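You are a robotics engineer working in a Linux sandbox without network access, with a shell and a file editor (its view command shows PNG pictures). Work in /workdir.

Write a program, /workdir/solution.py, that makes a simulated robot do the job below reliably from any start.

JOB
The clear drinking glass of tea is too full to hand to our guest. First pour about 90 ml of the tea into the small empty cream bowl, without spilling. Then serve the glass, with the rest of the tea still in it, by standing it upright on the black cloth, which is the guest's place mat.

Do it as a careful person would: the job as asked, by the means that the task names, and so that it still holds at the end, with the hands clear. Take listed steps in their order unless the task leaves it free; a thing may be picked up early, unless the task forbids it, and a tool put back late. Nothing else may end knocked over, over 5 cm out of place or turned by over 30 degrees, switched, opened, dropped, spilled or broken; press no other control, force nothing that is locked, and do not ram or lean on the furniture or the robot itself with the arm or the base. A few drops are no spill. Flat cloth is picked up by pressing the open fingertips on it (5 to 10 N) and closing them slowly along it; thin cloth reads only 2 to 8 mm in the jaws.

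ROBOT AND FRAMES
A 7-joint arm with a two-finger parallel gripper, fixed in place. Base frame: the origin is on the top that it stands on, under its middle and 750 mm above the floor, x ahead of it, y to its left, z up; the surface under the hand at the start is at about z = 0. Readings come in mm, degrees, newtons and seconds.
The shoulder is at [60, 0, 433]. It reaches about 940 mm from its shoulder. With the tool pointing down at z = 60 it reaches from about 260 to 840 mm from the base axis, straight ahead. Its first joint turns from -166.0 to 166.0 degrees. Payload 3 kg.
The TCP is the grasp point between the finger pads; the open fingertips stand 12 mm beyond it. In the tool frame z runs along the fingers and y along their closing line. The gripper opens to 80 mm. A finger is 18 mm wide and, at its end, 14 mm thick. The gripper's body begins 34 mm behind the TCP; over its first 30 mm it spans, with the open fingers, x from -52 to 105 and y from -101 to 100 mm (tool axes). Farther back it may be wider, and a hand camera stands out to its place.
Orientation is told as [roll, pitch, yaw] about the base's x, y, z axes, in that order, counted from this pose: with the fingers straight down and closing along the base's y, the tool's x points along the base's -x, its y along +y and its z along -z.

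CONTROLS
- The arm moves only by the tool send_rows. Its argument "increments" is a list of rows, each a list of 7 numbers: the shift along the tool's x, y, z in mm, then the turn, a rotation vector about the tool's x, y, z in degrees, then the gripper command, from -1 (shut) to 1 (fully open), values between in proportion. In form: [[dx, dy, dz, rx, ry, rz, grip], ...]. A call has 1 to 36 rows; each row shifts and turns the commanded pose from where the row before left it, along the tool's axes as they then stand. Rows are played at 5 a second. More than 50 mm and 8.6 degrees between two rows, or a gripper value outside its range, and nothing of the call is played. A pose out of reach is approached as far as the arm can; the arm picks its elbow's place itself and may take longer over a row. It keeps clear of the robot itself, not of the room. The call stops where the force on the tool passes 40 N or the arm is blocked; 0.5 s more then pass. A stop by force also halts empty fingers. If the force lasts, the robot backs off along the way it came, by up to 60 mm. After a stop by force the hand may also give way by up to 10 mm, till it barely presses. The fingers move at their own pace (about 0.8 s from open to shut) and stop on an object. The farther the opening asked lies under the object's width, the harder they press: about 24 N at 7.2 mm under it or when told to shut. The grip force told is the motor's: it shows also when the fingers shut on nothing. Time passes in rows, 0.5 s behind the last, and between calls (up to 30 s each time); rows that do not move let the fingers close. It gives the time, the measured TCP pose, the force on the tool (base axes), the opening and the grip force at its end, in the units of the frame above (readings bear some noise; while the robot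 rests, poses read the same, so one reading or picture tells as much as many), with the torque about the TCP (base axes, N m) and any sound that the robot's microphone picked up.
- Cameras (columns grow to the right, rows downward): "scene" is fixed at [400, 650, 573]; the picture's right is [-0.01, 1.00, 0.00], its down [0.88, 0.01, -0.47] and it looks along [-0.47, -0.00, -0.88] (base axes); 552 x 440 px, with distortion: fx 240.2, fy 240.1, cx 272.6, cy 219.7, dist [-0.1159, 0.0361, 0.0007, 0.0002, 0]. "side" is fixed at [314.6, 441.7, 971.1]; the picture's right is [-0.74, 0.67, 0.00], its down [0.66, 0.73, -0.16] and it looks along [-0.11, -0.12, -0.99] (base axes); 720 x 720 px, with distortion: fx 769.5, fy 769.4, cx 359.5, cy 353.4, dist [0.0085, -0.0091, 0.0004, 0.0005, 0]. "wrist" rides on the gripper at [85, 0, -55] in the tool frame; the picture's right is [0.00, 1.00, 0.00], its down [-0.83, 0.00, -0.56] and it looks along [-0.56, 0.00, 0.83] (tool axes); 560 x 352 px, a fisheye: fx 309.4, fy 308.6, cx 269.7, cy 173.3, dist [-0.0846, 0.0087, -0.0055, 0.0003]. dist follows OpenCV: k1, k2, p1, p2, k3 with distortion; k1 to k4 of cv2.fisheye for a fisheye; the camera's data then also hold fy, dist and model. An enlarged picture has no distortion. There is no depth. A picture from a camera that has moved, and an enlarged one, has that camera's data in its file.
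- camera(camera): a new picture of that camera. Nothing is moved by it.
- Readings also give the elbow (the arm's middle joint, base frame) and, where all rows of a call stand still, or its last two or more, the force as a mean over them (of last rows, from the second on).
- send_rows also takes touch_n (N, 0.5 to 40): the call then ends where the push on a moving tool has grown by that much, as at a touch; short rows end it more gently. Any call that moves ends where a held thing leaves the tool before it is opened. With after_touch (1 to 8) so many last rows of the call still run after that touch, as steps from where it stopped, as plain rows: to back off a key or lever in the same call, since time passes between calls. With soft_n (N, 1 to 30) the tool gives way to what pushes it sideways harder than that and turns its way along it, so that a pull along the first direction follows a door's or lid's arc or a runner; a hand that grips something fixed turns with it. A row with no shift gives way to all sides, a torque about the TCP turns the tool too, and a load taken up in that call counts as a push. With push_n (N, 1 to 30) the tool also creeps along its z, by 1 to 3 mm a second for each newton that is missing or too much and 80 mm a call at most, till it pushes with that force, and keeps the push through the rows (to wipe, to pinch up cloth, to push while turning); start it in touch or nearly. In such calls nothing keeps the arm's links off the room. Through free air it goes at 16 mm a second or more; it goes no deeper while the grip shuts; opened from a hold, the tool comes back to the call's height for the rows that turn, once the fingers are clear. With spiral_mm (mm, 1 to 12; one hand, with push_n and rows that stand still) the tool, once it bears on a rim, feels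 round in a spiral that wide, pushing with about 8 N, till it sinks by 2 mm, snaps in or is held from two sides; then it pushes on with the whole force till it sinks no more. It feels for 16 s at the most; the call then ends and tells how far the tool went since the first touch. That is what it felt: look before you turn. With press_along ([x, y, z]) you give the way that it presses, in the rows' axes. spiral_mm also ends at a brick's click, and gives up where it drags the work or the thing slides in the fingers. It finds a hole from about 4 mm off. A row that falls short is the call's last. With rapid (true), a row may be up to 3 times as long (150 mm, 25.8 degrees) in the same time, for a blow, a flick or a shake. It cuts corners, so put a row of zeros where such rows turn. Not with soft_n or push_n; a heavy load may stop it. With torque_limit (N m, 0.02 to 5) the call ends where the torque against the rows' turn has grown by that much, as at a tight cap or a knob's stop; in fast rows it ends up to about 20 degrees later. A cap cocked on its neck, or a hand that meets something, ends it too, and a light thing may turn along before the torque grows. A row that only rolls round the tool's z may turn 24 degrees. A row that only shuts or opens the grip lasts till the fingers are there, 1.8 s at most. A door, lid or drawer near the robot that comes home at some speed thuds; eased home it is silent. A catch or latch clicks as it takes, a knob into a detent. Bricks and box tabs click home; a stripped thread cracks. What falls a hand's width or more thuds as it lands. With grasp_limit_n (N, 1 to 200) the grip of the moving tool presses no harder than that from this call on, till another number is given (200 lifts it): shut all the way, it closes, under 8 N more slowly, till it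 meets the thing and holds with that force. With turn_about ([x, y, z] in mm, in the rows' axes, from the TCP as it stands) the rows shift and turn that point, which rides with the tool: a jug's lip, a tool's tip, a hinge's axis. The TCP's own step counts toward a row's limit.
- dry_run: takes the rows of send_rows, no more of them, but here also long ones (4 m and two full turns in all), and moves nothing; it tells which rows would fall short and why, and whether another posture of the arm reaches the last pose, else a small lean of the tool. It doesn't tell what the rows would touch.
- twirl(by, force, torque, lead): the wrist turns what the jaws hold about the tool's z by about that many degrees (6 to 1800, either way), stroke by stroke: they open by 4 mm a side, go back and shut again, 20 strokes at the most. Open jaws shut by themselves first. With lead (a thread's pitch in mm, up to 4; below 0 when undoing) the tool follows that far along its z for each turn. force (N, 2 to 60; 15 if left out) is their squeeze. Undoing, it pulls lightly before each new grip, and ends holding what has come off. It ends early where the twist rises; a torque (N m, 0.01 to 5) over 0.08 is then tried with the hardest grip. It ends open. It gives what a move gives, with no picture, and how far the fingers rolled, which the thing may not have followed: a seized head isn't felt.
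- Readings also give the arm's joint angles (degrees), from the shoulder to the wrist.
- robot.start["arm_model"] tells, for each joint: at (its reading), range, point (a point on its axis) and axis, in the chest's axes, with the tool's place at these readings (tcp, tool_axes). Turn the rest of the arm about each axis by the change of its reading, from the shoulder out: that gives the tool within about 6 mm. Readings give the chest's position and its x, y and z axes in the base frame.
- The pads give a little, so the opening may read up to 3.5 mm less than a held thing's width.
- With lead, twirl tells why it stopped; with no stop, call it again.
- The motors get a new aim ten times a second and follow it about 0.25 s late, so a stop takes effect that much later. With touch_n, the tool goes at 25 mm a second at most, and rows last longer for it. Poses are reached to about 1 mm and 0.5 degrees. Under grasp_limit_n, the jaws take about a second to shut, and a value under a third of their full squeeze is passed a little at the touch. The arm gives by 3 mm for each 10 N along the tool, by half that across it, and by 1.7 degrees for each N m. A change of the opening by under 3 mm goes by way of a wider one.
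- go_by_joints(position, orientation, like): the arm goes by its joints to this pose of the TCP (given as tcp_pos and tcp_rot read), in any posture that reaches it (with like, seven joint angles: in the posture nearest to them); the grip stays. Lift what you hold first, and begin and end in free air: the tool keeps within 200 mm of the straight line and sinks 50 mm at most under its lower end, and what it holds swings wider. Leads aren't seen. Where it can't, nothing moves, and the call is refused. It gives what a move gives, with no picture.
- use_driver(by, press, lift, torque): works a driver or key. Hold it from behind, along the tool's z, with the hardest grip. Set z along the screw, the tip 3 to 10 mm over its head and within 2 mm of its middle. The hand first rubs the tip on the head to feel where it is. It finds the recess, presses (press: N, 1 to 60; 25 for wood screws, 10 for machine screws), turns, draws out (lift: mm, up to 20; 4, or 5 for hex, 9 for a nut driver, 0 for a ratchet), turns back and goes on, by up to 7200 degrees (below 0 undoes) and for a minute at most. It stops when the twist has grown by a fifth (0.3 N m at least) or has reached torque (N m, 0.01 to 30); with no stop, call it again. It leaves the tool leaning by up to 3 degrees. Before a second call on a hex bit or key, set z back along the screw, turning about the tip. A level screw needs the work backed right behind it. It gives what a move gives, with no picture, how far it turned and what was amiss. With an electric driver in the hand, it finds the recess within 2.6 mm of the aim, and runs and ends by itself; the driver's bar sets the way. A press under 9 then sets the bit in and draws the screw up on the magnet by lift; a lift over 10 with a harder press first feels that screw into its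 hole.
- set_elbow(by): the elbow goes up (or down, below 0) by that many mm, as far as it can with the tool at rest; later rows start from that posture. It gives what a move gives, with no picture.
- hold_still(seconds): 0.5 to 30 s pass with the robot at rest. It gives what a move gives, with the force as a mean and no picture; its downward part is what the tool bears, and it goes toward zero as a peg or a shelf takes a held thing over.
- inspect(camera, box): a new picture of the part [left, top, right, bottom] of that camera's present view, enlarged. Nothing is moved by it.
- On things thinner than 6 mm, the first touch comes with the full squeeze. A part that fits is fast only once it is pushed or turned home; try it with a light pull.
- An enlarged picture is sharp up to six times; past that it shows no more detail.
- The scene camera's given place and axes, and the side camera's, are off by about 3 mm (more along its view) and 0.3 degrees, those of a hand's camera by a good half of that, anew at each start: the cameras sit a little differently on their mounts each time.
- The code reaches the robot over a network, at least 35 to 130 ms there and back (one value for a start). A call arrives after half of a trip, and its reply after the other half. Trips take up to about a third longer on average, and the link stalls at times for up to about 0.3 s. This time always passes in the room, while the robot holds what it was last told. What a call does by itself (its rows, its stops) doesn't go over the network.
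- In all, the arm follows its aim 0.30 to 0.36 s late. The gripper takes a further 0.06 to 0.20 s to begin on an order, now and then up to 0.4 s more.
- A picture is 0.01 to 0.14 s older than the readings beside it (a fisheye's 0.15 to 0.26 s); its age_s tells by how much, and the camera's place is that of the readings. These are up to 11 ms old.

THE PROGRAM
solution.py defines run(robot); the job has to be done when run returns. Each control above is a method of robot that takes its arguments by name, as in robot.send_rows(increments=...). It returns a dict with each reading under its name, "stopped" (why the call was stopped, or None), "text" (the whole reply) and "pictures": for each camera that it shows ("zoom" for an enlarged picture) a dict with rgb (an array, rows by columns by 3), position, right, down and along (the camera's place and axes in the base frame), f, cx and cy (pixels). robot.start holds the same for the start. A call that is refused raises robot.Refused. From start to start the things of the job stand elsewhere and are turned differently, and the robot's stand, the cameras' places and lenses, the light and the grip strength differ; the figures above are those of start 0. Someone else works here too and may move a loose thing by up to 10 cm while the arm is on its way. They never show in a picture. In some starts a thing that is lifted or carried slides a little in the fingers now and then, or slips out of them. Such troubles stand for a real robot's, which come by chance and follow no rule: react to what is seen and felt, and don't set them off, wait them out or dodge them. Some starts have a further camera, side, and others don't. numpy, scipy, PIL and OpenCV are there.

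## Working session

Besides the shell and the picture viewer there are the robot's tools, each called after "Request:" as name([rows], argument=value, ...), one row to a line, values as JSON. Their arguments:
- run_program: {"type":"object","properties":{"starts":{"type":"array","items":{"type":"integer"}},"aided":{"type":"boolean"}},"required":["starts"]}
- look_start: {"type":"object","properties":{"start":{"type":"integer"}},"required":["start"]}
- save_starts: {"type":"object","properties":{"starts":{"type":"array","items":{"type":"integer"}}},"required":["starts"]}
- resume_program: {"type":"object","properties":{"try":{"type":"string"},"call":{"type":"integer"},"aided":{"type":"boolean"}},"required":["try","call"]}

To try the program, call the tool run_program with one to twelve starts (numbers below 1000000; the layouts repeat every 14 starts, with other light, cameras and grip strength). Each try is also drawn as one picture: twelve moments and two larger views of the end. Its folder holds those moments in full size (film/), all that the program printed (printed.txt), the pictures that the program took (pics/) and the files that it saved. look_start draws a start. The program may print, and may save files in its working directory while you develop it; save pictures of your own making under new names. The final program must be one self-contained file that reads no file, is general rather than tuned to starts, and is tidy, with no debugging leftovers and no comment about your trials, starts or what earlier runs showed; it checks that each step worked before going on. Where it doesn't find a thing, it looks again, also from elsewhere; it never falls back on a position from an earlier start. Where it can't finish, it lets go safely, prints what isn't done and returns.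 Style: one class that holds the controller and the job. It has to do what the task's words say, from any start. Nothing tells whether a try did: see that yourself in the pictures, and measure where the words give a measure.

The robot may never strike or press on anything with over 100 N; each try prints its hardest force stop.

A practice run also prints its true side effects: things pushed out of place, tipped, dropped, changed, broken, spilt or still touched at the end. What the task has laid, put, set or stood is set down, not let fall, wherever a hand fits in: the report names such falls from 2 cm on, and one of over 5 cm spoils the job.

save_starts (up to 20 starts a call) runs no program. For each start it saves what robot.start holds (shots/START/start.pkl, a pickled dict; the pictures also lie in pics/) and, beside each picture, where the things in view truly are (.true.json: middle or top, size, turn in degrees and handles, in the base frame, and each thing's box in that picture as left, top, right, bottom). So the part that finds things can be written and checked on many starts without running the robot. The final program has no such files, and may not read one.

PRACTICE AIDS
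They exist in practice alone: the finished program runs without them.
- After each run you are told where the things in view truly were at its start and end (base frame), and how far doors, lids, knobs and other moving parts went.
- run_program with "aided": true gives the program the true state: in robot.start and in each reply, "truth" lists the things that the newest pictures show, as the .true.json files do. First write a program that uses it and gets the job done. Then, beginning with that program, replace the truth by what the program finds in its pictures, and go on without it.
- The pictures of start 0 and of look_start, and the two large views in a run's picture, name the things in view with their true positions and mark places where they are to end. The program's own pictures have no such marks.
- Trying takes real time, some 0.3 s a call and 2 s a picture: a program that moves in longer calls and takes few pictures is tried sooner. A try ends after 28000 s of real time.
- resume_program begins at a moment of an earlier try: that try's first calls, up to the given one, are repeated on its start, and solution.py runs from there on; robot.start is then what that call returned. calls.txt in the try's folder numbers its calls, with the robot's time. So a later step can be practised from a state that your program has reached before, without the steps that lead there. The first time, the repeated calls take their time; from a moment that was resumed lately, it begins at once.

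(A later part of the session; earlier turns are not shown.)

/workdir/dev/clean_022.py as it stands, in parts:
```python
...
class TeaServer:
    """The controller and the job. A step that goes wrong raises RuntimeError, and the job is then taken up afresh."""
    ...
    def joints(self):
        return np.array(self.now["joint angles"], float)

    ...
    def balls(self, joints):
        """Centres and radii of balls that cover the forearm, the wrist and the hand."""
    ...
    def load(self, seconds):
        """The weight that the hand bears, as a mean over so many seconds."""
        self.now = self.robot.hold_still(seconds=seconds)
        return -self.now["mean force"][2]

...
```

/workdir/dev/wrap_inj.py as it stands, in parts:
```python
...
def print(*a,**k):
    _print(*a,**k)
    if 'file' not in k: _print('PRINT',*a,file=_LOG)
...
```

```bash
cd /workdir && cat src/g_job.py
```

```text
    # ------------------------------------------------------------------ finding

    def placed(self, camera, picture):
        """The picture, with the hand's camera put where it was measured to sit on the hand."""
        if camera != "wrist":
            return picture
        position, axes = self.pose()
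        return dict(picture, riding=True, position=position + axes @ self.mount)

    def look(self, camera):
        return self.placed(camera, self.robot.camera(camera=camera)["pictures"][camera])

    def close_up(self, camera, picture, place, radius, height):
        """An enlarged picture of the column with this radius and height at a place."""
        pixels = self.project(picture, self.circles(self.at_height(place, np.array([0.0, height])), UP, radius))
        pixels = pixels[self.inside(picture, pixels, 0.0)]
        box = [int(edge) for edge in (*pixels.min(0), *(pixels.max(0) + 1))]
        return self.placed(camera, self.robot.inspect(camera=camera, box=box)["pictures"]["zoom"])

    def measure(self, thing, camera, picture, near):
        """The place of the standing glass or the bowl from a close-up near a place; None if that doesn't show it."""
        if thing == "glass":
            outline = self.circles(self.at_height(near, self.GLASS_RIM_HEIGHT), UP, self.GLASS_RADIUS)
            fit, height, wanted = self.fit_glass, self.GLASS_HEIGHT, 0.3
        else:
            outline = self.bowl_outline(picture, near)
            fit, height, wanted = self.fit_bowl, self.BOWL_HEIGHT, 0.65
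        if self.in_sight(picture, outline).mean() < 0.7:
            return None
        place, quality = fit(self.close_up(camera, picture, near, 75.0, height), near, 25)
        return place[:2] if quality > wanted else None

    def look_for(self, *things):
        """Bring the map up to date with all cameras, and give the places of those of the things that they show."""
        pictures = {camera: self.look(camera) for camera in self.cameras}
        hints = self.survey(pictures)
        places = {}
        for thing in things:
            for near, camera in self.likely_places(getattr(self, thing), hints[thing]):
                place = self.measure(thing, camera, pictures[camera], near)
                if place is not None:
                    places[thing] = place
                    break
        return places

    def likely_places(self, last_seen, hints):
        """Where and with which camera to look closer: where a thing was last seen, round there, then within reach."""
        ranked = []
        for score, near, camera in hints:
            if last_seen is not None and np.linalg.norm(near - last_seen) < 150:
                score += 0.5
            if score > 0.45 and 200 < np.linalg.norm(near - self.shoulder[:2]) < 1000:
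                ranked.append((score, near, camera))
        ranked.sort(key=lambda hint: -hint[0])
        first = [] if last_seen is None else [(last_seen, camera) for camera in self.cameras]
        return first + [(near, camera) for _, near, camera in ranked[:8]]

    def find_things(self):
        """Find the glass, the bowl and the cloth, looking down on the desk from one side after another."""
        places = self.look_for("glass", "bowl")
        if self.enough_poured():
            places.setdefault("bowl", self.bowl)
        known = [place for place in {"glass": self.glass, "bowl": self.bowl, **places}.values() if place is not None]
        toward = self.bearing(np.mean(known, axis=0) if known else self.aim[0])
        for bearing in toward + np.array([0, -35, 35, -70, 70]):
            place = self.at_height(self.shoulder + 400 * self.ahead(bearing), 400.0)
            try:
                self.swing_to(self.stance(place, bearing + 180, 90), [bearing, 0, 0, 130, 0, 50, 0])
            except self.robot.Refused:
                continue
            places.update(self.look_for("glass", "bowl"))
            if len(places) == 2 and self.cloth() is not None:
                self.glass, self.bowl = places["glass"], places["bowl"]
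                return
        missing = [thing for thing in ("glass", "bowl") if thing not in places] or ["cloth"]
        raise RuntimeError(f"no {' and no '.join(missing)} is to be seen standing on the desk")

    # ------------------------------------------------------------------ handling the glass

    def move(self, goal, speed=150.0, **options):
        stopped = self.glide(goal, speed, **options)
        if stopped:
            raise RuntimeError(f"the hand was {stopped}")

    def in_fingers(self):
        return self.now["width"] > 2 * self.GLASS_FOOT_RADIUS - 5

    def check_hold(self, benefit=0.0):
        """Make sure that the glass is still in the hand, and see how it sits. Gives the hand camera's picture."""
        if not self.in_fingers():
            raise RuntimeError("the glass is not in the fingers")
        picture = self.look("wrist")
        hold, quality = self.fit_hold(picture, benefit)
        if quality > 0.4:
            self.hold = hold
        return picture

    def check_firm(self):
        """Make sure that the glass has not slid so far in the fingers that it should be gripped anew."""
        down, outward, swing = self.slide()
        if down > 20 or outward > 10 or abs(swing) > 14 or self.now["width"] > self.gripped_width + 2.5:
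            raise RuntimeError("the glass has slid too far in the fingers")

    def carry(self, goal, speed=150.0, **options):
        self.move(goal, speed, **options)
        return self.check_hold()

    def ferry(self, goal):
        """Carry the glass across the desk, clear of what lies there."""
        rise = self.CLEARANCE - self.foot_height()
        if rise > 8:
            self.move(self.aimed() + [0, 0, rise, 0, 0], 60)
        self.move(self.detour(self.aimed(), goal))
        self.carry(goal)

    def take_glass(self):
        """Bring the fingers round the glass, following it by eye, grip it and lift it."""
        heading, posture = self.plan_posture()
        self.swing_to(self.aloft(self.glass, heading), posture)
        picture = self.look("wrist")
        mount, quality = self.fit_mount(picture)
        if quality > max(self.mount_quality, 0.6):
            self.mount, self.mount_quality = mount, quality
        place = self.measure("glass", "wrist", self.placed("wrist", picture), self.glass)
        if place is None:
            raise RuntimeError("the glass is no longer where it was seen")
        self.glass, self.grasp_heading = place, heading

        feel = {"touch_n": 3.0}
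        for back, height, span, speed, options in ((self.STAND_OFF, self.PEEK_HEIGHT, 8, 150, {}),
                                                   (self.STAND_OFF, self.GRASP_HEIGHT, 3, 40, feel),
                                                   (30.0, self.GRASP_HEIGHT, 3, 25, feel)):
            self.move(self.beside(self.glass, heading, back, height), speed, **options)
            place, quality = self.fit_glass(self.look("wrist"), self.glass, span)
            # Against the black cloth the rim is faint; that is enough to bear out the place already measured.
            if quality < (0.14 if np.linalg.norm(place[:2] - self.glass) < 2.5 else 0.28):
                raise RuntimeError("the glass is no longer where it was seen")
            self.glass = place[:2]
        self.glide(self.beside(self.glass, heading, self.GRASP_DEPTH, self.GRASP_HEIGHT), 25, **feel)
        if (self.glass - self.pose()[0][:2]) @ self.ahead(heading)[:2] > self.GRASP_DEPTH + 5:
            raise RuntimeError("the fingers met something before they were round the glass")

        self.set_grip(-1.0)
        self.holding, self.gripped_width = True, self.now["width"]
        self.check_hold()
        self.carry(self.carrying(self.glass, heading), 50)
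        self.check_firm()

    def put_down(self, place, heading):
        """Stand the glass at a place, let go when the desk bears it, and take the hand away."""
        if np.linalg.norm(self.aimed()[:2] - place) > 30:
            self.ferry(self.carrying(place, heading))
        self.glide(self.standing(place, heading, 22.0), 40, touch_n=4.0)
        self.check_hold()
        lowest = self.standing(place, heading, 0.0)
        lowest[2] = self.GRASP_HEIGHT - 7
        for _ in range(3):
            if self.foot_height() > 6 and not self.arm_touches():
                self.glide(lowest, 12, touch_n=2.0)
        self.check_hold()
        if self.foot_height() > 12:
            self.blocked.append(place)
            self.carry(self.aimed() + [0, 0, 30, 0, 0], 40)
            raise RuntimeError("something is in the way as the glass comes down")
        self.glass = place
        self.withdraw()

    def withdraw(self):
        """Open the hand, draw it back from the glass at the height of its narrow part, and raise it."""
        if self.grip < 1:
            self.set_grip(1.0)
        *position, heading, dip = self.aimed()
        height = position[2]
        if self.holding:
            height = min(height, max(self.held_rim(self.hold)[0][2] - 25, self.GRASP_HEIGHT))
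        self.holding, self.hold = False, self.good_hold()
        if height < self.HOVER_HEIGHT - 20:
            self.glide(self.beside(position, heading, 6.0, height, dip), 40)
            self.glide(self.beside(position, heading, 50.0, height, dip), 40)
            self.glide(self.aloft(position, heading))

    def let_go(self):
        """After a setback: stand a held glass back where it was taken from, and bring the hand into free air."""
        for _ in range(3):
            if self.holding and not self.in_fingers():
                self.holding, self.glass = False, self.held_rim(self.hold)[0][:2]
            if self.holding and not self.on_map(self.vacant(), self.glass):
                self.glass = self.parking()
            try:
                return self.put_down(self.glass, self.grasp_heading) if self.holding else self.withdraw()
            except (RuntimeError, self.robot.Refused) as setback:
                print(f"Setback while letting go: {setback}.")

    # ------------------------------------------------------------------ the job

    def enough_poured(self):
        return self.poured > self.PORTION - self.SHORTFALL

    def served(self, place):
        """Whether a glass at this place stands on the cloth, where the hand has set it down after the pour."""
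        return self.spot is not None and np.linalg.norm(place - self.spot) < 25 and self.on_cloth(place)

    def gauge(self):
        """How much tea the held glass has in it: by its level where the weight bears that out, else by the weight."""
        for seconds in (10, 30):
            by_weight = (self.load(seconds) - self.GLASS_WEIGHT) / self.WEIGHT_PER_ML
            level, quality = self.fit_level(self.check_hold())
            if quality > 0.2 and abs(self.millilitres(level) - by_weight) < 15:
                return self.millilitres(level)
        return by_weight

    def bring_to_bowl(self):
        """Bring the glass's lip low over the bowl, following the bowl by eye. Gives the heading for the pour."""
        for _ in range(3):
            cost, heading, _ = self.plan_pour(self.joints(), self.aimed(), self.clutter_distance())
            if cost >= self.BARRED:
                raise RuntimeError("the bowl cannot be reached with this grip")
            self.ferry(self.before_bowl(heading))
            self.check_firm()
            place, quality = self.fit_bowl(self.carry(self.over_bowl(heading), 60), self.bowl, 20)
            if quality > 0.75:
                self.bowl = place
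                self.check_firm()
                back = 22 + 2 * max(self.slide()[2], 0)
                picture = self.carry(self.pouring(heading, self.look_tilt, back), 60)
                place, quality = self.fit_bowl(picture, self.bowl, 8)
                if quality > 0.55 and np.linalg.norm(place - self.bowl) < 6:
                    self.move(self.pouring(heading, self.look_tilt), 30)
                    # The bowl shines in the glass's rim here and makes it harder to read.
                    self.check_hold(benefit=0.15)
                    self.check_firm()
                    return heading
            self.carry(self.before_bowl(heading), 60)
            places = self.look_for("bowl")
            if not places:
                break
            self.bowl = places["bowl"]
        raise RuntimeError("the bowl is no longer where it was seen")

    def tip(self, heading, tea, amount):
        """Tip the glass with so much tea in it briskly about its lip and back, so that about that amount runs out."""
        start = self.tilt()
        peak = self.brim_tilt(tea - amount) + self.OVERTILT * np.cbrt(amount / self.PORTION)
        falling = np.arange(peak, start, -self.TILT_STEP)
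        self.tipped = True
        if self.play(self.pouring(heading, np.concatenate([falling[::-1], [peak], falling, [start]]))):
            self.play(self.pouring(heading, np.linspace(self.tilt(), start, 8)[1:]))
        self.move(self.over_bowl(heading), 100)

    def pour(self):
        """Pour the portion into the bowl, and pour again where the glass shows that too little has run out."""
        for _ in range(3):
            tea = self.gauge()
            if self.tea_at_first is None:
                self.tea_at_first = tea
            self.poured = self.tea_at_first - tea
            if self.enough_poured():
                return
            self.check_firm()
            self.look_tilt = min(self.look_tilt, self.brim_tilt(tea) - 13)
            heading = self.bring_to_bowl()
            self.tip(heading, tea, self.PORTION - self.poured)
            self.carry(self.before_bowl(heading), 100)
        raise RuntimeError("too little tea runs into the bowl")

    def serve(self):
        """Stand the glass on a free part of the cloth, or back where it was on it, and see that it stands there."""
        self.look_for()
        if self.on_cloth(self.glass):
            spot, heading = self.glass, self.grasp_heading
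        else:
            cost, spot, heading = self.plan_serving(self.joints(), self.aimed(), self.clutter_distance())
            if cost >= self.BARRED:
                raise RuntimeError("the cloth cannot be reached with this grip")
        self.put_down(spot, heading)
        self.spot = spot
        places = self.look_for("glass")
        if not (places and self.served(places["glass"])):
            raise RuntimeError("the glass is not seen standing on the cloth")

    def do_job(self):
        """Take the glass, pour and serve; after a setback let go, look again and do what is still to be done."""
        for _ in range(self.TRIES):
            try:
                self.find_things()
                if not self.served(self.glass):
                    self.take_glass()
                    self.pour()
                    self.serve()
                print(f"Done: about {self.poured:.0f} ml are in the bowl, and the glass stands on the cloth.")
                return
            except (RuntimeError, self.robot.Refused) as setback:
                print(f"Setback: {setback}.")
                self.let_go()
                if self.holding:
                    print("The glass cannot be set down safely, so the hand keeps hold of it.")
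                    break
        print(f"Not done: about {self.poured:.0f} of {self.PORTION:.0f} ml are poured; the glass is not served.")


def run(robot):
    TeaServer(robot).do_job()
```

```bash
cd /workdir && cat src/e_plan.py; ls runs | tail -30; cat dev/wrap.py; cat dev/build.sh
```

```text
    # ------------------------------------------------------------------ planning

    def clutter_distance(self):
        """For each cell of the map, the distance to things other than the glass, the bowl and the cloth."""
        clutter = self.ground != self.WOOD
        cloth = self.cloth()
        if cloth is not None:
            clutter &= ~cv2.dilate(cloth.astype(np.uint8), self.disc(10)).astype(bool)
        for place in (self.glass, self.bowl):
            clutter &= np.linalg.norm(self.cells - place[:2], axis=-1) > 75
        clutter = cv2.morphologyEx(clutter.astype(np.uint8), cv2.MORPH_OPEN, self.disc(10))
        return ndimage.distance_transform_edt(clutter == 0) * self.CELL

    def vacant(self):
        """The map's cells that are clear of the bowl and of the places where the glass has met something."""
        places = np.array([self.bowl, *self.blocked])
        return np.linalg.norm(self.cells[..., None, :] - places, axis=-1).min(-1) > self.BOWL_RADIUS

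    def parking(self):
        """The place on the open desk that is nearest to where the glass was taken from."""
        room = np.minimum(self.clutter_distance(), ndimage.distance_transform_edt(self.vacant()) * self.CELL)
        places = self.cells[room >= min(self.GLASS_RADIUS + 25, room.max())]
        return places[np.linalg.norm(places - self.glass, axis=-1).argmin()]

    def on_map(self, layer, places):
        index = np.rint((places[..., :2] - self.cells[0, 0]) / self.CELL).astype(int).clip(0, len(layer) - 1)
        return layer[index[..., 0], index[..., 1]]

    def trouble(self, joints, clutter):
        """A cost for postures near the joints' ends, the robot's own body and the things on the desk."""
        centres, radii = self.balls(joints)

        def gap_to_column(distance, top):
            return (np.hypot(np.maximum(distance, 0), np.maximum(centres[..., 2] - top, 0)) - radii).min(-1)

        def gap_to_round(place, radius, top):
            return gap_to_column(np.linalg.norm(centres[..., :2] - place[:2], axis=-1) - radius, top)

        def near(gap, wanted):
            return np.maximum(1 - gap / wanted, 0) ** 2

        plate = (np.linalg.norm(centres - centres.clip(*self.PLATE), axis=-1) - radii).min(-1)
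        fixed = np.min([plate, gap_to_round(np.array(self.POST), self.POST[2], 2000),
                        gap_to_round(self.shoulder, 85, self.shoulder[2])], axis=0)
        bowl = gap_to_round(self.bowl, self.BOWL_RADIUS, self.BOWL_HEIGHT)
        margin = np.minimum(joints - self.joint_range[:, 0], self.joint_range[:, 1] - joints)
        # The heights of the things are not known. The thick parts of the arm feel no touch and keep further off.
        things = gap_to_column(self.on_map(clutter, centres), np.where(radii > 40, 90, 60))
        return (8 * near(fixed, 45) + 8 * near(bowl, 25) + 3 * near(things, 20) + 2 * near(margin, 16).sum(-1)
                + self.BARRED * ((fixed < 0) | (bowl < 0)))

    def rehearse(self, joints, stances, clutter):
        """Follow a stack of paths in the arm's model: the postures on the way, and each path's worst cost."""
        postures, worst = [], np.zeros(len(joints))
        for stance in stances:
            joints, miss = self.solve(joints, stance[:, :3], self.facing(stance[:, 3], stance[:, 4]), 6)
            worst = np.maximum(worst, self.trouble(joints, clutter) + 0.5 * miss + self.BARRED * (miss > 3))
            postures.append(joints)
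        return np.array(postures), worst

    def through(self, *stances, steps=4):
        shares = np.arange(1, steps + 1) / steps
        return np.concatenate([self.between(first, last, shares) for first, last in zip(stances, stances[1:])])

    def beside(self, place, heading, back, height, dip=GRASP_DIP):
        """The stance with the TCP this far behind the axis of a glass at that place."""
        return self.stance(self.at_height(place, height) - back * self.ahead(heading), heading, dip)

    def aloft(self, place, heading):
        """The stance for looking down at a glass from free air."""
        return self.beside(place, heading, 140.0, self.HOVER_HEIGHT, 25.0)

    def standing(self, place, heading, clearance):
        """The stance that holds the glass with its foot this far over a place, as upright as the desk lets the hand."""
        foot, lean = self.held_point(self.GLASS_RIM_HEIGHT), self.hold[3]
        dip = max(-lean, self.GRASP_DIP - 2 - np.clip(self.slide()[0], 0, 10))
        height = clearance + self.GLASS_FOOT_RADIUS * np.sin(np.radians(lean + dip))
        return self.stance(self.at_height(place, height) - self.facing(heading, dip) @ foot, heading, dip)

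    def carrying(self, place, heading):
        return self.standing(place, heading, self.CLEARANCE)

    def before_bowl(self, heading):
        """The stance that holds the glass upright in front of the bowl."""
        return self.carrying(self.bowl - (self.BERTH + 15) * self.ahead(heading)[..., :2], heading)

    def detour(self, start, end):
        """A stop between two stances that leads the held glass past the bowl instead of over it."""
        way = self.between(start, end, np.linspace(0.1, 0.9, 60))
        offset = way[..., :2] - self.bowl
        distance = np.linalg.norm(offset, axis=-1, keepdims=True)
        across = self.unit(np.gradient(offset, axis=0))[..., ::-1] * [-1, 1]
        side = (offset * across).sum(-1, keepdims=True)
        wanted = np.sqrt(side ** 2 + np.maximum(self.BERTH ** 2 - distance ** 2, 0))
        way[..., :2] += across * (np.copysign(wanted, side) - side)
        return np.take_along_axis(way, distance.argmin(0)[None], 0)[0]

    def route(self, start, stops):
        """Stances on the held glass's way across the desk to the first stop, and on through the others."""
        across = self.through(start, self.detour(start, stops[0]), stops[0])
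        return np.concatenate([across, self.through(*stops, steps=2)])

    def pouring(self, heading, tilt, back=0.0, lift=0.0):
        """The stance that holds the glass at this tilt with its lip low over the bowl, or that far back and up."""
        lip, lean = self.held_point(0.0, self.GLASS_RADIUS), self.hold[3]
        heading, tilt = np.broadcast_arrays(np.asarray(heading, float), np.asarray(tilt, float))
        axes = self.facing(heading, tilt - lean)
        cos, sin = np.cos(np.radians(tilt)), np.sin(np.radians(tilt))
        wall_clear = (self.WALL_GAP + (self.BOWL_RADIUS - self.LIP_SHORT) * cos) / np.maximum(sin, 0.01)
        foot_clear = self.WALL_GAP + self.GLASS_HEIGHT * cos
        height = self.BOWL_HEIGHT + np.minimum(wall_clear, foot_clear) + lift
        place = self.at_height(self.bowl, height) - (self.LIP_SHORT + back) * self.ahead(heading)
        return self.stance(place - axes @ lip, heading, tilt - lean)

    def over_bowl(self, heading):
        """The stance for looking at the bowl past the glass's lip, high enough to pass over the bowl."""
        return self.pouring(heading, self.look_tilt, back=55, lift=16)

    def plan_grasp(self, postures, clutter):
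        """For each start posture its best way to the glass: cost, heading, posture aloft and posture when lifted."""
        swings = np.arange(-75, 76, 5.0)
        joints = np.repeat(postures, len(swings), axis=0)
        heading = self.bearing(self.glass) + np.tile(swings, len(postures))
        aloft = self.aloft(self.glass, heading)
        joints, _ = self.solve(joints, aloft[:, :3], self.facing(heading, aloft[:, 4]), 30)
        stops = [self.beside(self.glass, heading, back, height) for back, height in (
            (self.STAND_OFF, self.PEEK_HEIGHT), (self.STAND_OFF, self.GRASP_HEIGHT),
            (self.GRASP_DEPTH, self.GRASP_HEIGHT), (self.GRASP_DEPTH, self.GRASP_HEIGHT + self.CLEARANCE))]
        path, cost = self.rehearse(joints, self.through(aloft, *stops, steps=2), clutter)
        cost += 0.3 * (np.abs(np.tile(swings, len(postures))) / 60) ** 2
        best = cost.reshape(len(postures), -1).argmin(1) + np.arange(len(postures)) * len(swings)
        return [(cost[i], heading[i], joints[i], path[-1, i]) for i in best]

    def plan_pour(self, joints, start, clutter):
        """The best heading for the pour: cost, heading and the posture in front of the bowl."""
        swings = np.arange(-90, 91, 5.0)
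        heading = self.bearing(self.bowl) + swings
        stops = [self.before_bowl(heading), self.over_bowl(heading), self.pouring(heading, self.look_tilt)]
        there, cost = self.rehearse(np.tile(joints, (len(swings), 1)), self.route(start, stops), clutter)
        tilts = np.arange(self.look_tilt, 75, 6.0)
        tipping, tip_cost = self.rehearse(there[-1], [self.pouring(heading, tilt) for tilt in tilts], clutter)
        pace = np.abs(np.diff(tipping, axis=0)).max(axis=(0, 2)) / 6.0
        foot = self.on_map(clutter, self.bowl - 90 * self.ahead(heading)[:, :2])
        cost += tip_cost + 6 * np.maximum(pace - 1.6, 0) ** 2 + 3 * (foot < 45) + 0.3 * (swings / 60) ** 2
        best = cost.argmin()
        return cost[best], heading[best], there[-5, best]

    def plan_serving(self, joints, start, clutter):
        """The best spot on the cloth and heading for standing the glass down: cost, spot and heading."""
        cloth = self.cloth()
        if cloth is None:
            raise RuntimeError("the black cloth is not to be seen")
        free = cloth & (cv2.morphologyEx(self.bare.astype(np.uint8), cv2.MORPH_CLOSE, self.disc(15)) > 0)
        room = ndimage.distance_transform_edt(free & self.vacant()) * self.CELL
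        if room.max() < self.GLASS_RADIUS:
            raise RuntimeError("the cloth has no room for the glass")
        middle = np.array(cv2.minAreaRect(self.cells[cloth].astype(np.float32))[0])
        spots = self.cells[::4, ::4][room[::4, ::4] >= min(75, room.max() - 15)]
        spots = spots[np.argsort(np.linalg.norm(spots - middle, axis=-1))[:20]]
        swings = np.tile(np.arange(-80, 81, 10.0), len(spots))
        spots = np.repeat(spots, len(swings) // len(spots), axis=0)
        heading = self.bearing(spots) + swings
        stops = [self.carrying(spots, heading), self.standing(spots, heading, 0.0),
                 self.beside(spots, heading, self.STAND_OFF, self.GRASP_HEIGHT), self.aloft(spots, heading)]
        _, cost = self.rehearse(np.tile(joints, (len(spots), 1)), self.route(start, stops), clutter)
        cost += 0.5 * (np.linalg.norm(spots - middle, axis=-1) / 50) ** 2 + 0.3 * (swings / 60) ** 2
        best = cost.argmin()
        return cost[best], spots[best], heading[best]

    def plan_posture(self):
        """The heading and the posture, with the wrist turned over, from which the rest of the job goes best."""
        clutter = self.clutter_distance()
        bearing = self.bearing(self.glass)
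        seeds = np.array([[bearing - 0.8 * elbow, 45, elbow, 115, wrist, 70, 0]
                          for wrist in (-140, 140) for elbow in (-40, -20, 0, 20, 40)], float)
        plans = []
        for cost, heading, aloft, joints in self.plan_grasp(seeds, clutter):
            if cost >= self.BARRED:
                continue
            stance = self.carrying(self.glass, heading)
            if not self.enough_poured():
                pour_cost, pour_heading, joints = self.plan_pour(joints, stance, clutter)
                cost, stance = cost + pour_cost, self.before_bowl(pour_heading)
            if not self.on_cloth(self.glass):
                cost += self.plan_serving(joints, stance, clutter)[0]
            plans.append((cost, heading, aloft))
        if not plans:
            raise RuntimeError("the hand cannot get round the glass where it stands")
        return min(plans, key=lambda plan: plan[0])[1:]

017_start162
017_start163
017_start168
017_start169
018_start13
018_start144
018_start150
018_start169
019_start146
019_start153
019_start155
020_start151
020_start155
020_start158
021_start153
021_start155
021_start158
022_start1400
022_start1401
022_start1402
022_start1403
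022_start1404
022_start1405
022_start1406
022_start1407
022_start1408
022_start1409
022_start1410
022_start1411
024_start1407


import pickle, time, sys, functools
_LOG=open('log.txt','w',buffering=1)
def say(*a): print(*a,file=_LOG)
class LogRobot:
    def __init__(s,robot):
        s.r=robot; s.start=robot.start; s.Refused=robot.Refused; s.t0=time.time(); s.log=[]; s.last=robot.start; s.truth={}; s.n=0; s.job=None
        s.take(robot.start,'start')
    def take(s,r,nm):
        for t in r.get('truth') or []:
            old=s.truth.get(t['name'])
            if old and 'centre' in t and 'glass' not in t['name'] and np.abs(np.array(old['centre'])-t['centre']).max()>2: say('   MOVED',t['name'],old['centre'],t['centre'])
            s.truth[t['name']]=t
        for k,p in (r.get('pictures') or {}).items():
            s.log.append(dict(name=f'{s.n}_{nm}_{k}',call=s.n,pic=p,state={a:b for a,b in s.last.items() if a not in('pictures','truth')},truth={k:v for k,v in s.truth.items() if k.startswith(('brush','work'))},
               mount=None if s.job is None else s.job.mount,hold=None if s.job is None else s.job.hold,holding=s.job is not None and s.job.holding))
    def dump(s): pickle.dump(s.log,open('log.pkl','wb'))
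    def __getattr__(s,name):
        def f(**kw):
            s.n+=1
            try: r=getattr(s.r,name)(**kw)
            except s.r.Refused as e: say('   REFUSED',name,e); raise
            if 'tcp_pos' in r:
                s.last=r
                extra=[l for l in r['text'].split('\n') if l and not l.startswith('stopped') and l.split(':')[0] not in('t','tcp_pos','tcp_rot','wrist_force','moment','width','grip_force','joint angles','elbow','chest position','chest axes','mean force',"joints allow a turn about the tool's z of")]
                say(f"[{s.n} {time.time()-s.t0:.0f}s] {name[:5]}{len(kw.get('increments',[])) or ''} t{r['t']}",(r['stopped'] or '')[:60],np.round(r['tcp_pos'],1).tolist(),'q',np.round(r['joint angles']).astype(int).tolist(),'F',r.get('mean force') or r['wrist_force'],'w',r['width'],r['grip_force'],extra or '')
            s.take(r,kw.get('camera','') if name=='inspect' else ''); return r
        return f
def _fmt(v):
    if isinstance(v,(tuple,list)): return '('+', '.join(_fmt(x) for x in v)+')'
    if isinstance(v,dict): return '{'+', '.join(f'{k}:{_fmt(x)}' for k,x in v.items())+'}'
    if isinstance(v,np.ndarray): return str(np.round(v,1).tolist())
    if isinstance(v,(float,np.floating)): return f'{v:.2f}'
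    return str(v)
def _trace(name):
    fn=getattr(TeaServer,name)
    def f(s,*a,**k):
        out=fn(s,*a,**k); T=s.robot.truth; extra=''
        g=T.get('brush water glass'); b=T.get('brush bowl')
        if g and name=='fit_glass': extra=f" err {_fmt(out[0][:2]-np.array(g['centre'][:2]))}"
        if b and name=='fit_bowl': extra=f" err {_fmt(out[0][:2]-np.array(b['centre'][:2]))}"
        if g and name=='fit_hold':
            rim,ax=s.held_rim(out[0]); extra=f" err {_fmt((rim-44.6*ax-np.array(g['centre']))@s.pose()[1])} tilt {np.degrees(np.arccos(ax[2])):.1f} true {g['tilt']}"
        if name=='fit_level': extra=f' ml {s.millilitres(out[0]):.1f}'
        if name=='load': extra=f' ml {(out-s.GLASS_WEIGHT)/s.WEIGHT_PER_ML:.1f}'
        if name in('plan_pour','plan_serving') and not s.holding: return out
        say(f'    #{s.robot.n} {name}',*[x for x in a if isinstance(x,str)],'->',_fmt(out),extra); return out
    setattr(TeaServer,name,f)
for _n in('fit_glass','fit_bowl','fit_hold','fit_level','fit_mount','look_for','plan_posture','plan_pour','plan_serving','gauge','load','on_cloth','brim_tilt'): _trace(_n)
_print=print
def print(*a,**k):
    _print(*a,**k)
    if 'file' not in k: _print('PRINT',*a,file=_LOG)
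NOSIDE=False
def run(robot):
    r=LogRobot(robot)
    try:
        t=TeaServer(r); r.job=t
        if NOSIDE: t.cameras=[c for c in t.cameras if c!='side']
        t.do_job()
    finally: r.dump()
#!/bin/bash
cd /workdir; cat src/[a-g]*.py "$@" > solution.py; python -m pyflakes solution.py 2>/dev/null | head; python -c "import ast;ast.parse(open('/workdir/solution.py').read())"
```

```bash
cd /workdir && cat src/c_see.py; ls shots | tr '\n' ' '
```

```text
    # ------------------------------------------------------------------ pictures

    @staticmethod
    def project(picture, points):
        """Pixel places of points; points out of the camera's field are put far outside the picture."""
        offset = np.asarray(points, float) - picture["position"]
        x, y, z = (offset @ picture[axis] for axis in ("right", "down", "along"))
        k = picture.get("dist")
        spread = np.hypot(x, y) + 1e-9
        angle = np.arctan2(spread, z)
        if picture.get("model") == "fisheye":
            scale = angle * (1 + sum(k[i] * angle ** (2 * i + 2) for i in range(4))) / spread
            u, v = x * scale, y * scale
        else:
            u, v = x / np.maximum(z, 1e-3), y / np.maximum(z, 1e-3)
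            if k is not None:
                r2 = np.minimum(u * u + v * v, 9.0)
                scale = 1 + k[0] * r2 + k[1] * r2 ** 2 + k[4] * r2 ** 3
                u, v = (u * scale + 2 * k[2] * u * v + k[3] * (r2 + 2 * u * u),
                        v * scale + 2 * k[3] * u * v + k[2] * (r2 + 2 * v * v))
        pixels = np.stack([picture["f"] * u + picture["cx"], picture.get("fy", picture["f"]) * v + picture["cy"]], -1)
        return np.where((angle < 1.0)[..., None], pixels, -1e4)

    @staticmethod
    def inside(picture, pixels, margin=1.0):
        last = np.array(picture["rgb"].shape[1::-1]) - 1
        return ((pixels >= margin) & (pixels <= last - margin)).all(-1)

    @staticmethod
    def sample(image, pixels):
        pixels = pixels.astype(np.float32)
        return cv2.remap(image, pixels[..., 0], pixels[..., 1], cv2.INTER_LINEAR, borderMode=cv2.BORDER_REPLICATE)

    @staticmethod
    def tones(picture, blur):
        """Per pixel, in logarithms: brightness, red over green and green over blue."""
        log = np.log(cv2.GaussianBlur(picture["rgb"].astype(np.float32), (0, 0), blur) + 4)
        return np.dstack([log.mean(-1), log[..., 0] - log[..., 1], log[..., 1] - log[..., 2]])

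    def in_sight(self, picture, points):
        """Which points the picture shows, unhidden by the arm and by the glass in its hand."""
        seen = self.inside(picture, self.project(picture, points))
        rays = self.unit(points[seen] - picture["position"])
        clear = np.ones(len(rays), bool)
        centres, radii = self.balls(self.joints())
        upper_arm = np.linspace(self.at_height(self.shoulder, 100.0), self.shoulder, 4)[:-1]
        upper_arm = np.vstack([upper_arm, np.linspace(self.shoulder, centres[:2].mean(0), 5)])
        centres, radii = np.vstack([centres, upper_arm]), np.append(radii, np.full(len(upper_arm), 80.0))
        if picture.get("riding"):
            position, axes = self.pose()
            pads = [(0, y, z) for y in (-48, 48) for z in (5, -10)] + [(0, y, -26) for y in (-62, 62)]
            centres, radii = position + np.array(pads) @ axes.T, np.full(len(pads), 13.0)
            clear &= rays @ axes[:, 2] > -0.38 * (rays @ axes[:, 0])
        for centre, radius in zip(centres - picture["position"], radii):
            distance = np.linalg.norm(centre)
            if distance > radius + 10:
                clear &= rays @ centre < np.sqrt(distance ** 2 - radius ** 2)
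        if self.holding:
            clear &= self.past_glass(picture, points[seen], *self.held_rim(self.hold), 2.0)
        seen[seen] = clear
        return seen

    def past_glass(self, picture, points, rim, axis, margin):
        """Which points the camera sees past a glass with this rim and axis, and not through it."""
        rays = self.unit(points - picture["position"])
        clear = np.ones(rays.shape[:-1], bool)
        for drop in np.linspace(0, self.GLASS_HEIGHT, 7):
            centre = rim - drop * axis - picture["position"]
            crossing = rays * ((centre @ axis) / np.minimum(rays @ axis, -1e-3))[..., None]
            clear &= np.linalg.norm(crossing - centre, axis=-1) > self.GLASS_RADIUS + margin
        return clear

    def from_above(self, picture, heights):
        """The picture laid onto the map at each height: tones relative to the desk's wood, and where they are valid."""
        tones = self.tones(picture, 0.8)
        reach = np.linalg.norm(self.cells - self.shoulder[:2], axis=-1)
        layers, wood = [], None
        for height in heights:
            points = self.at_height(self.cells, height)
            layer = self.sample(tones, self.project(picture, points))
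            seen = self.in_sight(picture, points) & (reach < self.MAP_REACH)
            if wood is None:
                brown = layer[seen & (layer[..., 1] > 0.1) & (layer[..., 2] > 0.15) & (layer[..., 0] > 3.3)]
                if len(brown) < 500:
                    return None
                warmth = brown[:, 1] + brown[:, 2]
                wood = np.median(brown[warmth >= np.median(warmth)], axis=0)
            layers.append((layer - wood, seen))
        return layers

    def disc(self, radius):
        ticks = np.arange(-int(radius / self.CELL), int(radius / self.CELL) + 1) * self.CELL
        return (np.hypot(*np.meshgrid(ticks, ticks)) <= radius).astype(np.uint8)

    def blobs(self, likeness, seen, radius, gap):
        """Round patches of the map that are like a thing while their surroundings are not: (score, place) pairs."""
        def total(values, size):
            return cv2.filter2D((values * seen).astype(np.float32), -1, self.disc(size).astype(np.float32))

        outer, inner = radius + gap + 20, radius + gap
        middle = total(likeness, radius) / np.maximum(total(1.0, radius), 0.75 * self.disc(radius).sum())
        around = (total(likeness, outer) - total(likeness, inner)) / (total(1.0, outer) - total(1.0, inner) + 1)
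        score = cv2.GaussianBlur(middle - 1.5 * around, (0, 0), 1.0)
        peaks = (score == ndimage.maximum_filter(score, 15)) & (score > 0.2)
        return list(zip(score[peaks], self.cells[peaks]))

    @staticmethod
    def like_cream(tones):
        light, red, green = np.moveaxis(tones, -1, 0)
        return (light > 0.05) & (red < -0.14) & (red > -0.36) & (green < -0.07) & (green > -0.33)

    @staticmethod
    def like_tea(tones):
        light, red, green = np.moveaxis(tones, -1, 0)
        return np.clip([(-light - 0.2) / 0.5, (red + 0.2) / 0.15, 0.5 + 2.5 * (red - green)], 0, 1).prod(0)

    def survey(self, pictures):
        """Update the ground map from fresh pictures, and list the places that look like the glass and the bowl.

        The shaded side of a thing can pass for cloth, so cloth counts only in steep views, and as bare if they agree.
        """
        wood, cloth, other = np.zeros((3,) + self.ground.shape, bool)
        views = np.zeros(self.ground.shape, int)
        hints = {"glass": [], "bowl": []}
        for name, picture in pictures.items():
            layers = self.from_above(picture, (0, 35, 50))
            if layers is None:
                continue
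            (light, red, green), seen = np.moveaxis(layers[0][0], -1, 0), layers[0][1]
            if self.glass is not None and not self.holding:
                rim = self.at_height(self.glass, self.GLASS_RIM_HEIGHT)
                seen &= self.past_glass(picture, self.at_height(self.cells, 0.0), rim, UP, 10.0)
            wood |= seen & (np.abs(red) < 0.15) & (np.abs(green) < 0.2) & (light > -0.9) & (light < 0.6)
            seen &= np.linalg.norm(self.cells - picture["position"][:2], axis=-1) < 1.7 * picture["position"][2]
            black = (red < -0.17) & (green < -0.27) & (light < -0.1)
            cloth |= seen & black
            other |= seen & ~black
            views += seen

            tones, seen = layers[1]
            bowl = self.like_cream(tones)
            if self.tipped:
                bowl = np.maximum(bowl, self.like_tea(tones))
            hints["bowl"] += [(score, place, name) for score, place in self.blobs(bowl, seen, 40, 25)]

            tones, seen = layers[2]
            hints["glass"] += [(score, place, name) for score, place in self.blobs(self.like_tea(tones), seen, 28, 32)]

        self.ground[(views > 1) | ((views > 0) & (self.ground == self.UNSEEN))] = self.THING
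        self.ground[cloth] = self.CLOTH
        self.ground[wood] = self.WOOD
        self.bare = np.where(views > 0, ~other, self.bare)
        return hints

    def cloth(self):
        """The map's cells that belong to the place mat: the largest broad black patch beside the robot's stand."""
        low, high = self.PLATE[0, :2] - 15, self.PLATE[1, :2] + 15
        stand = ((self.cells > low) & (self.cells < high)).all(-1)
        black = ((self.ground == self.CLOTH) & ~stand).astype(np.uint8)
        black = cv2.morphologyEx(black, cv2.MORPH_CLOSE, self.disc(7.5))
        labels, count = ndimage.label(cv2.morphologyEx(black, cv2.MORPH_OPEN, self.disc(60)))
        if count == 0:
            return None
        core = labels == 1 + np.argmax(np.bincount(labels.ravel())[1:])
        if core.sum() * self.CELL ** 2 < 30000:
            return None
        return (cv2.dilate(core.astype(np.uint8), self.disc(50)) & black).astype(bool)

    def on_cloth(self, place):
        """Whether a glass at this place stands on the mat with all of its foot."""
        cloth = self.cloth()
        if cloth is None:
            return False
        outline = cv2.convexHull(self.cells[cloth].astype(np.float32))
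        return cv2.pointPolygonTest(outline, (float(place[0]), float(place[1])), True) > self.GLASS_FOOT_RADIUS + 5

0 1 10 11 12 13 14 1407 15 16 17 18 19 2 20 21 22 23 24 25 26 27 28 29 3 30 31 32 33 34 35 36 37 38 39 4 40 41 42 43 44 45 46 47 48 49 5 50 51 52 53 54 55 6 68 69 7 8 83 9 97 
```

```bash
cd /workdir && cat runs/022_start1407/printed.txt | head -20; cat runs/022_start1407/calls.txt | head -20; ls shots/1407 shots/1407/pics; cat > dev/st.py <<'E'
import pickle,sys,glob,numpy as np
sys.path.insert(0,'/workdir/dev')
import importlib.util
spec=importlib.util.spec_from_file_location('sol','/workdir/dev/clean_022.py'); sol=importlib.util.module_from_spec(spec); spec.loader.exec_module(sol)
class R: pass
rows=[]
for p in glob.glob('/workdir/shots/*/start.pkl'):
    s=int(p.split('/')[-2]); r=R(); r.start=pickle.load(open(p,'rb')); t=sol.TeaServer(r)
    c,rad=t.balls(t.joints())
    gp=(np.linalg.norm(c[:,:2]-t.POST[:2],axis=-1)-rad-t.POST[2])
    gs=np.hypot(np.maximum(np.linalg.norm(c[:,:2]-t.shoulder[:2],axis=-1)-85,0),np.maximum(c[:,2]-t.shoulder[2],0))-rad
    rows.append((gp.min(),s,gp.argmin(),gs.min(),np.round(r.start['tcp_pos']).tolist(),r.start['tcp_rot'],np.round(t.joints()).tolist(),np.round(t.shoulder).tolist()))
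for r in sorted(rows)[:25]: print('%.0f'%r[0],r[1],r[2],'%.0f'%r[3],*r[4:])
print(len(rows))
E
python dev/st.py
```

```text
Setback: no cloth is to be seen standing on the desk.
Setback: no cloth is to be seen standing on the desk.
Setback: no cloth is to be seen standing on the desk.
Setback: no cloth is to be seen standing on the desk.
Setback: no cloth is to be seen standing on the desk.
Setback: no cloth is to be seen standing on the desk.
Setback: no cloth is to be seen standing on the desk.
Setback: no cloth is to be seen standing on the desk.
Setback: no cloth is to be seen standing on the desk.
Setback: no cloth is to be seen standing on the desk.
Setback: no cloth is to be seen standing on the desk.
Setback: no cloth is to be seen standing on the desk.
Not done: about 0 of 90 ml are poured; the glass is not served.
1 0.1 s camera
2 0.3 s camera
3 0.4 s camera
4 2.7 s inspect
5 3.3 s inspect
6 4.2 s camera
7 4.4 s camera
8 4.5 s camera
9 6.4 s inspect
10 6.9 s inspect
11 7.9 s camera
12 8.0 s camera
13 8.2 s camera
14 10.2 s inspect
15 10.8 s inspect
16 11.7 s camera
17 11.8 s camera
18 11.9 s camera
19 13.9 s inspect
20 14.3 s inspect
shots/1407:
pics
start.pkl

shots/1407/pics:
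000_scene.json
000_scene.png
000_scene.true.json
000_side.json
000_side.png
000_side.true.json
000_wrist.json
000_wrist.png
000_wrist.true.json
-45 1407 8 109 [-89.0, 324.0, 277.0] [0.0, 0.0, 0.0] [48.0, -49.0, 75.0, 158.0, 60.0, 57.0, 73.0] [60.0, -0.0, 433.0]
-24 25 6 218 [-143.0, 405.0, 290.0] [0.0, 0.0, 0.0] [106.0, -3.0, 10.0, 146.0, 1.0, 37.0, 116.0] [60.0, 0.0, 433.0]
-22 38 6 202 [-70.0, 409.0, 325.0] [0.0, 0.0, 0.0] [63.0, -15.0, 45.0, 148.0, 16.0, 44.0, 96.0] [60.0, 0.0, 433.0]
-18 32 6 168 [-46.0, 394.0, 286.0] [0.0, 0.0, 0.0] [52.0, -15.0, 55.0, 153.0, 21.0, 38.0, 90.0] [60.0, -0.0, 433.0]
-17 5 6 197 [-54.0, 407.0, 328.0] [0.0, 0.0, 0.0] [64.0, -17.0, 43.0, 149.0, 16.0, 44.0, 94.0] [60.0, 0.0, 433.0]
-14 48 6 193 [-54.0, 407.0, 315.0] [0.0, 0.0, 0.0] [62.0, -15.0, 45.0, 150.0, 16.0, 42.0, 94.0] [60.0, 0.0, 433.0]
-1 23 6 254 [-174.0, 452.0, 339.0] [0.1, 0.1, 0.1] [114.0, 0.0, 3.0, 133.0, 0.0, 47.0, 117.0] [60.0, -0.0, 433.0]
1 7 6 237 [-133.0, 440.0, 312.0] [0.1, 0.1, 0.1] [101.0, -1.0, 12.0, 140.0, 0.0, 42.0, 113.0] [60.0, -0.0, 433.0]
2 50 6 243 [-95.0, 453.0, 347.0] [0.2, 0.0, 0.0] [50.0, -10.0, 59.0, 138.0, 12.0, 48.0, 100.0] [60.0, -0.0, 433.0]
4 9 2 240 [-184.0, 489.0, 299.0] [0.0, 0.0, 0.0] [130.0, 10.0, -13.0, 127.0, 3.0, 43.0, 114.0] [60.0, 0.0, 433.0]
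14 49 6 252 [-111.0, 472.0, 372.0] [0.0, 0.0, 0.0] [51.0, -7.0, 58.0, 132.0, 7.0, 52.0, 104.0] [60.0, 0.0, 433.0]
19 14 3 246 [-159.0, 478.0, 313.0] [0.0, 0.0, 0.0] [128.0, 6.0, -13.0, 131.0, 2.0, 44.0, 113.0] [60.0, -0.0, 433.0]
30 44 6 224 [-30.0, 445.0, 327.0] [0.0, 0.0, 0.0] [62.0, -9.0, 39.0, 144.0, 8.0, 44.0, 95.0] [60.0, 0.0, 433.0]
32 43 6 228 [31.0, 424.0, 386.0] [0.0, 0.0, 0.0] [62.0, -21.0, 31.0, 145.0, 13.0, 54.0, 84.0] [60.0, -0.0, 433.0]
43 36 6 188 [64.0, 378.0, 367.0] [0.0, 0.0, 0.0] [73.0, -26.0, 17.0, 154.0, 9.0, 51.0, 82.0] [60.0, -0.0, 433.0]
55 2 6 196 [27.0, 427.0, 295.0] [0.0, 0.0, 0.0] [59.0, -9.0, 37.0, 150.0, 9.0, 38.0, 88.0] [60.0, -0.0, 433.0]
61 11 1 252 [-50.0, 518.0, 358.0] [0.0, 0.0, 0.0] [102.0, 2.0, -0.0, 128.0, 0.0, 50.0, 102.0] [60.0, 0.0, 433.0]
63 37 6 254 [-60.0, 498.0, 352.0] [0.0, 0.0, 0.0] [103.0, -0.0, 1.0, 131.0, 0.0, 49.0, 104.0] [60.0, 0.0, 433.0]
63 0 1 238 [98.0, 544.0, 283.0] [0.0, 0.0, 0.0] [91.0, 12.0, -5.0, 128.0, 2.0, 41.0, 85.0] [60.0, 0.0, 433.0]
66 8 6 223 [-10.0, 458.0, 290.0] [0.0, 0.0, 0.0] [89.0, -1.0, 10.0, 144.0, 0.0, 38.0, 98.0] [60.0, -0.0, 433.0]
67 28 1 253 [-11.0, 512.0, 346.0] [0.1, 0.1, 0.0] [99.0, 1.0, -1.0, 131.0, 0.0, 48.0, 98.0] [60.0, 0.0, 433.0]
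67 10 1 243 [91.0, 537.0, 303.0] [0.0, 0.0, 0.0] [88.0, 8.0, -2.0, 129.0, 0.0, 43.0, 86.0] [60.0, -0.0, 433.0]
70 34 1 253 [18.0, 504.0, 330.0] [0.1, 0.0, 0.0] [95.0, 1.0, -0.0, 134.0, 0.0, 45.0, 95.0] [60.0, -0.0, 433.0]
71 46 6 233 [70.0, 428.0, 381.0] [0.0, 0.0, 0.0] [75.0, -18.0, 13.0, 145.0, 5.0, 52.0, 85.0] [60.0, -0.0, 433.0]
72 30 1 235 [12.0, 478.0, 304.0] [0.1, 0.1, 0.0] [95.0, -0.0, 0.0, 140.0, 0.0, 40.0, 96.0] [60.0, -0.0, 433.0]
61
```

View /workdir/shots/1407/pics/000_scene.png

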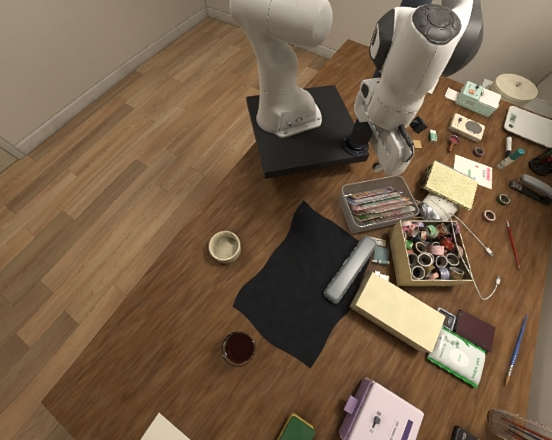

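```bash
cd /workdir && python - <<'E'
import pickle,numpy as np,json
s=pickle.load(open('shots/1407/start.pkl','rb'))
print(s['text'][:1500]); print(s['arm_model']['range'])
print(s['pictures']['scene']['position'])
print(open('shots/1407/pics/000_scene.true.json').read()[:1800])
E
```

```text
t: 0.0
tcp_pos: [-88.9, 324.0, 277.4]
tcp_rot: [0.0, 0.0, 0.0]
wrist_force: [-0.1, 0.0, 0.6]
moment: [0.0, -0.01, 0.01]
width: 79.9
grip_force: 0.0
joint angles: [47.5, -48.9, 75.2, 158.3, 59.9, 57.3, 72.6]
elbow: [-151.4, -110.9, 656.4]
chest position: [-0.1, -0.0, 433.0]
chest axes: [[1.0, -0.0002, 0.0], [0.0002, 1.0, 0.0], [0.0, 0.0, 1.0]]
[[-164.0, 164.0], [-99.0, 99.0], [-164.0, 164.0], [6.0, 174.0], [-164.0, 164.0], [-33.0, 179.0], [-209.0, 119.0]]
[220. 650. 733.]
{"time_s": 0.0, "things": [{"name": "brush water glass", "centre": [306.0, 675.0, 46.0], "size": [80.0, 78.0, 92.0], "yaw": 47.0, "tilt": 0, "foot_top_z": [0.0, 92.0], "box": [220, 331, 255, 367]}, {"name": "brush bowl", "centre": [306.0, 399.0, 23.0], "size": [90.0, 88.0, 46.0], "yaw": -139.0, "tilt": 0, "foot_top_z": [0.0, 46.0], "box": [209, 231, 240, 263]}, {"name": "work cloth", "centre": [86.0, 535.0, 1.0], "corners": [[-138.0, 484.0, 1.0], [32.0, 283.0, 3.0], [315.0, 567.0, 4.0], [142.0, 767.0, 1.0]], "top_z": 5.0, "box": [232, 200, 370, 369]}, {"name": "rosy sticker pack", "centre": [-161.0, 388.0, 39.0], "size": [135.0, 95.0, 1.0], "yaw": 0.0, "tilt": 48, "foot_top_z": [3.0, 75.0], "box": [352, 212, 401, 221]}, {"name": "landscape sticker pack", "centre": [-168.0, 386.0, 38.0], "size": [138.0, 94.0, 1.0], "yaw": 0.0, "tilt": 48, "foot_top_z": [3.0, 74.0], "box": [351, 208, 402, 221]}, {"name": "pebble sticker pack", "centre": [-162.0, 370.0, 33.0], "size": [125.0, 79.0, 1.0], "yaw": 0.0, "tilt": 48, "foot_top_z":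 [3.0, 62.0], "box": [350, 208, 370, 215]}, {"name": "checked sticker pack", "centre": [-174.0, 330.0, 27.0], "size": [135.0, 65.0, 1.0], "yaw": 0.0, "tilt": 47, "foot_top_z": [3.0, 51.0], "box": [346, 195, 392, 204]}, {"name": "bunny sticker pack", "centre": [-188.0, 353.0, 34.0], "size": [175.0, 83.0, 2.0], "yaw": 0.0, "tilt": 48, "foot_top_z": [3.0, 65.0], "box": [348, 198, 406, 211]}, {"name": "posy sticker pack", "centre": [-187.0, 334.0, 28.0], "size": [165.0, 68.0, 1.0], "yaw": 0.0, "tilt": 47, "foot_top_z": [3.0, 54.0], "box": [346, 194, 400, 205]}, {"name": "star sticker book", "centre": [-179.0, 336.0, 25.0], "size": [150.0, 55.0, 7.0], "yaw": 0.0, "tilt": 48, "foot_top_z": [3.0, 48.0], "box": [347, 197, 396, 207]}, {"name": "thank-you sticker
```

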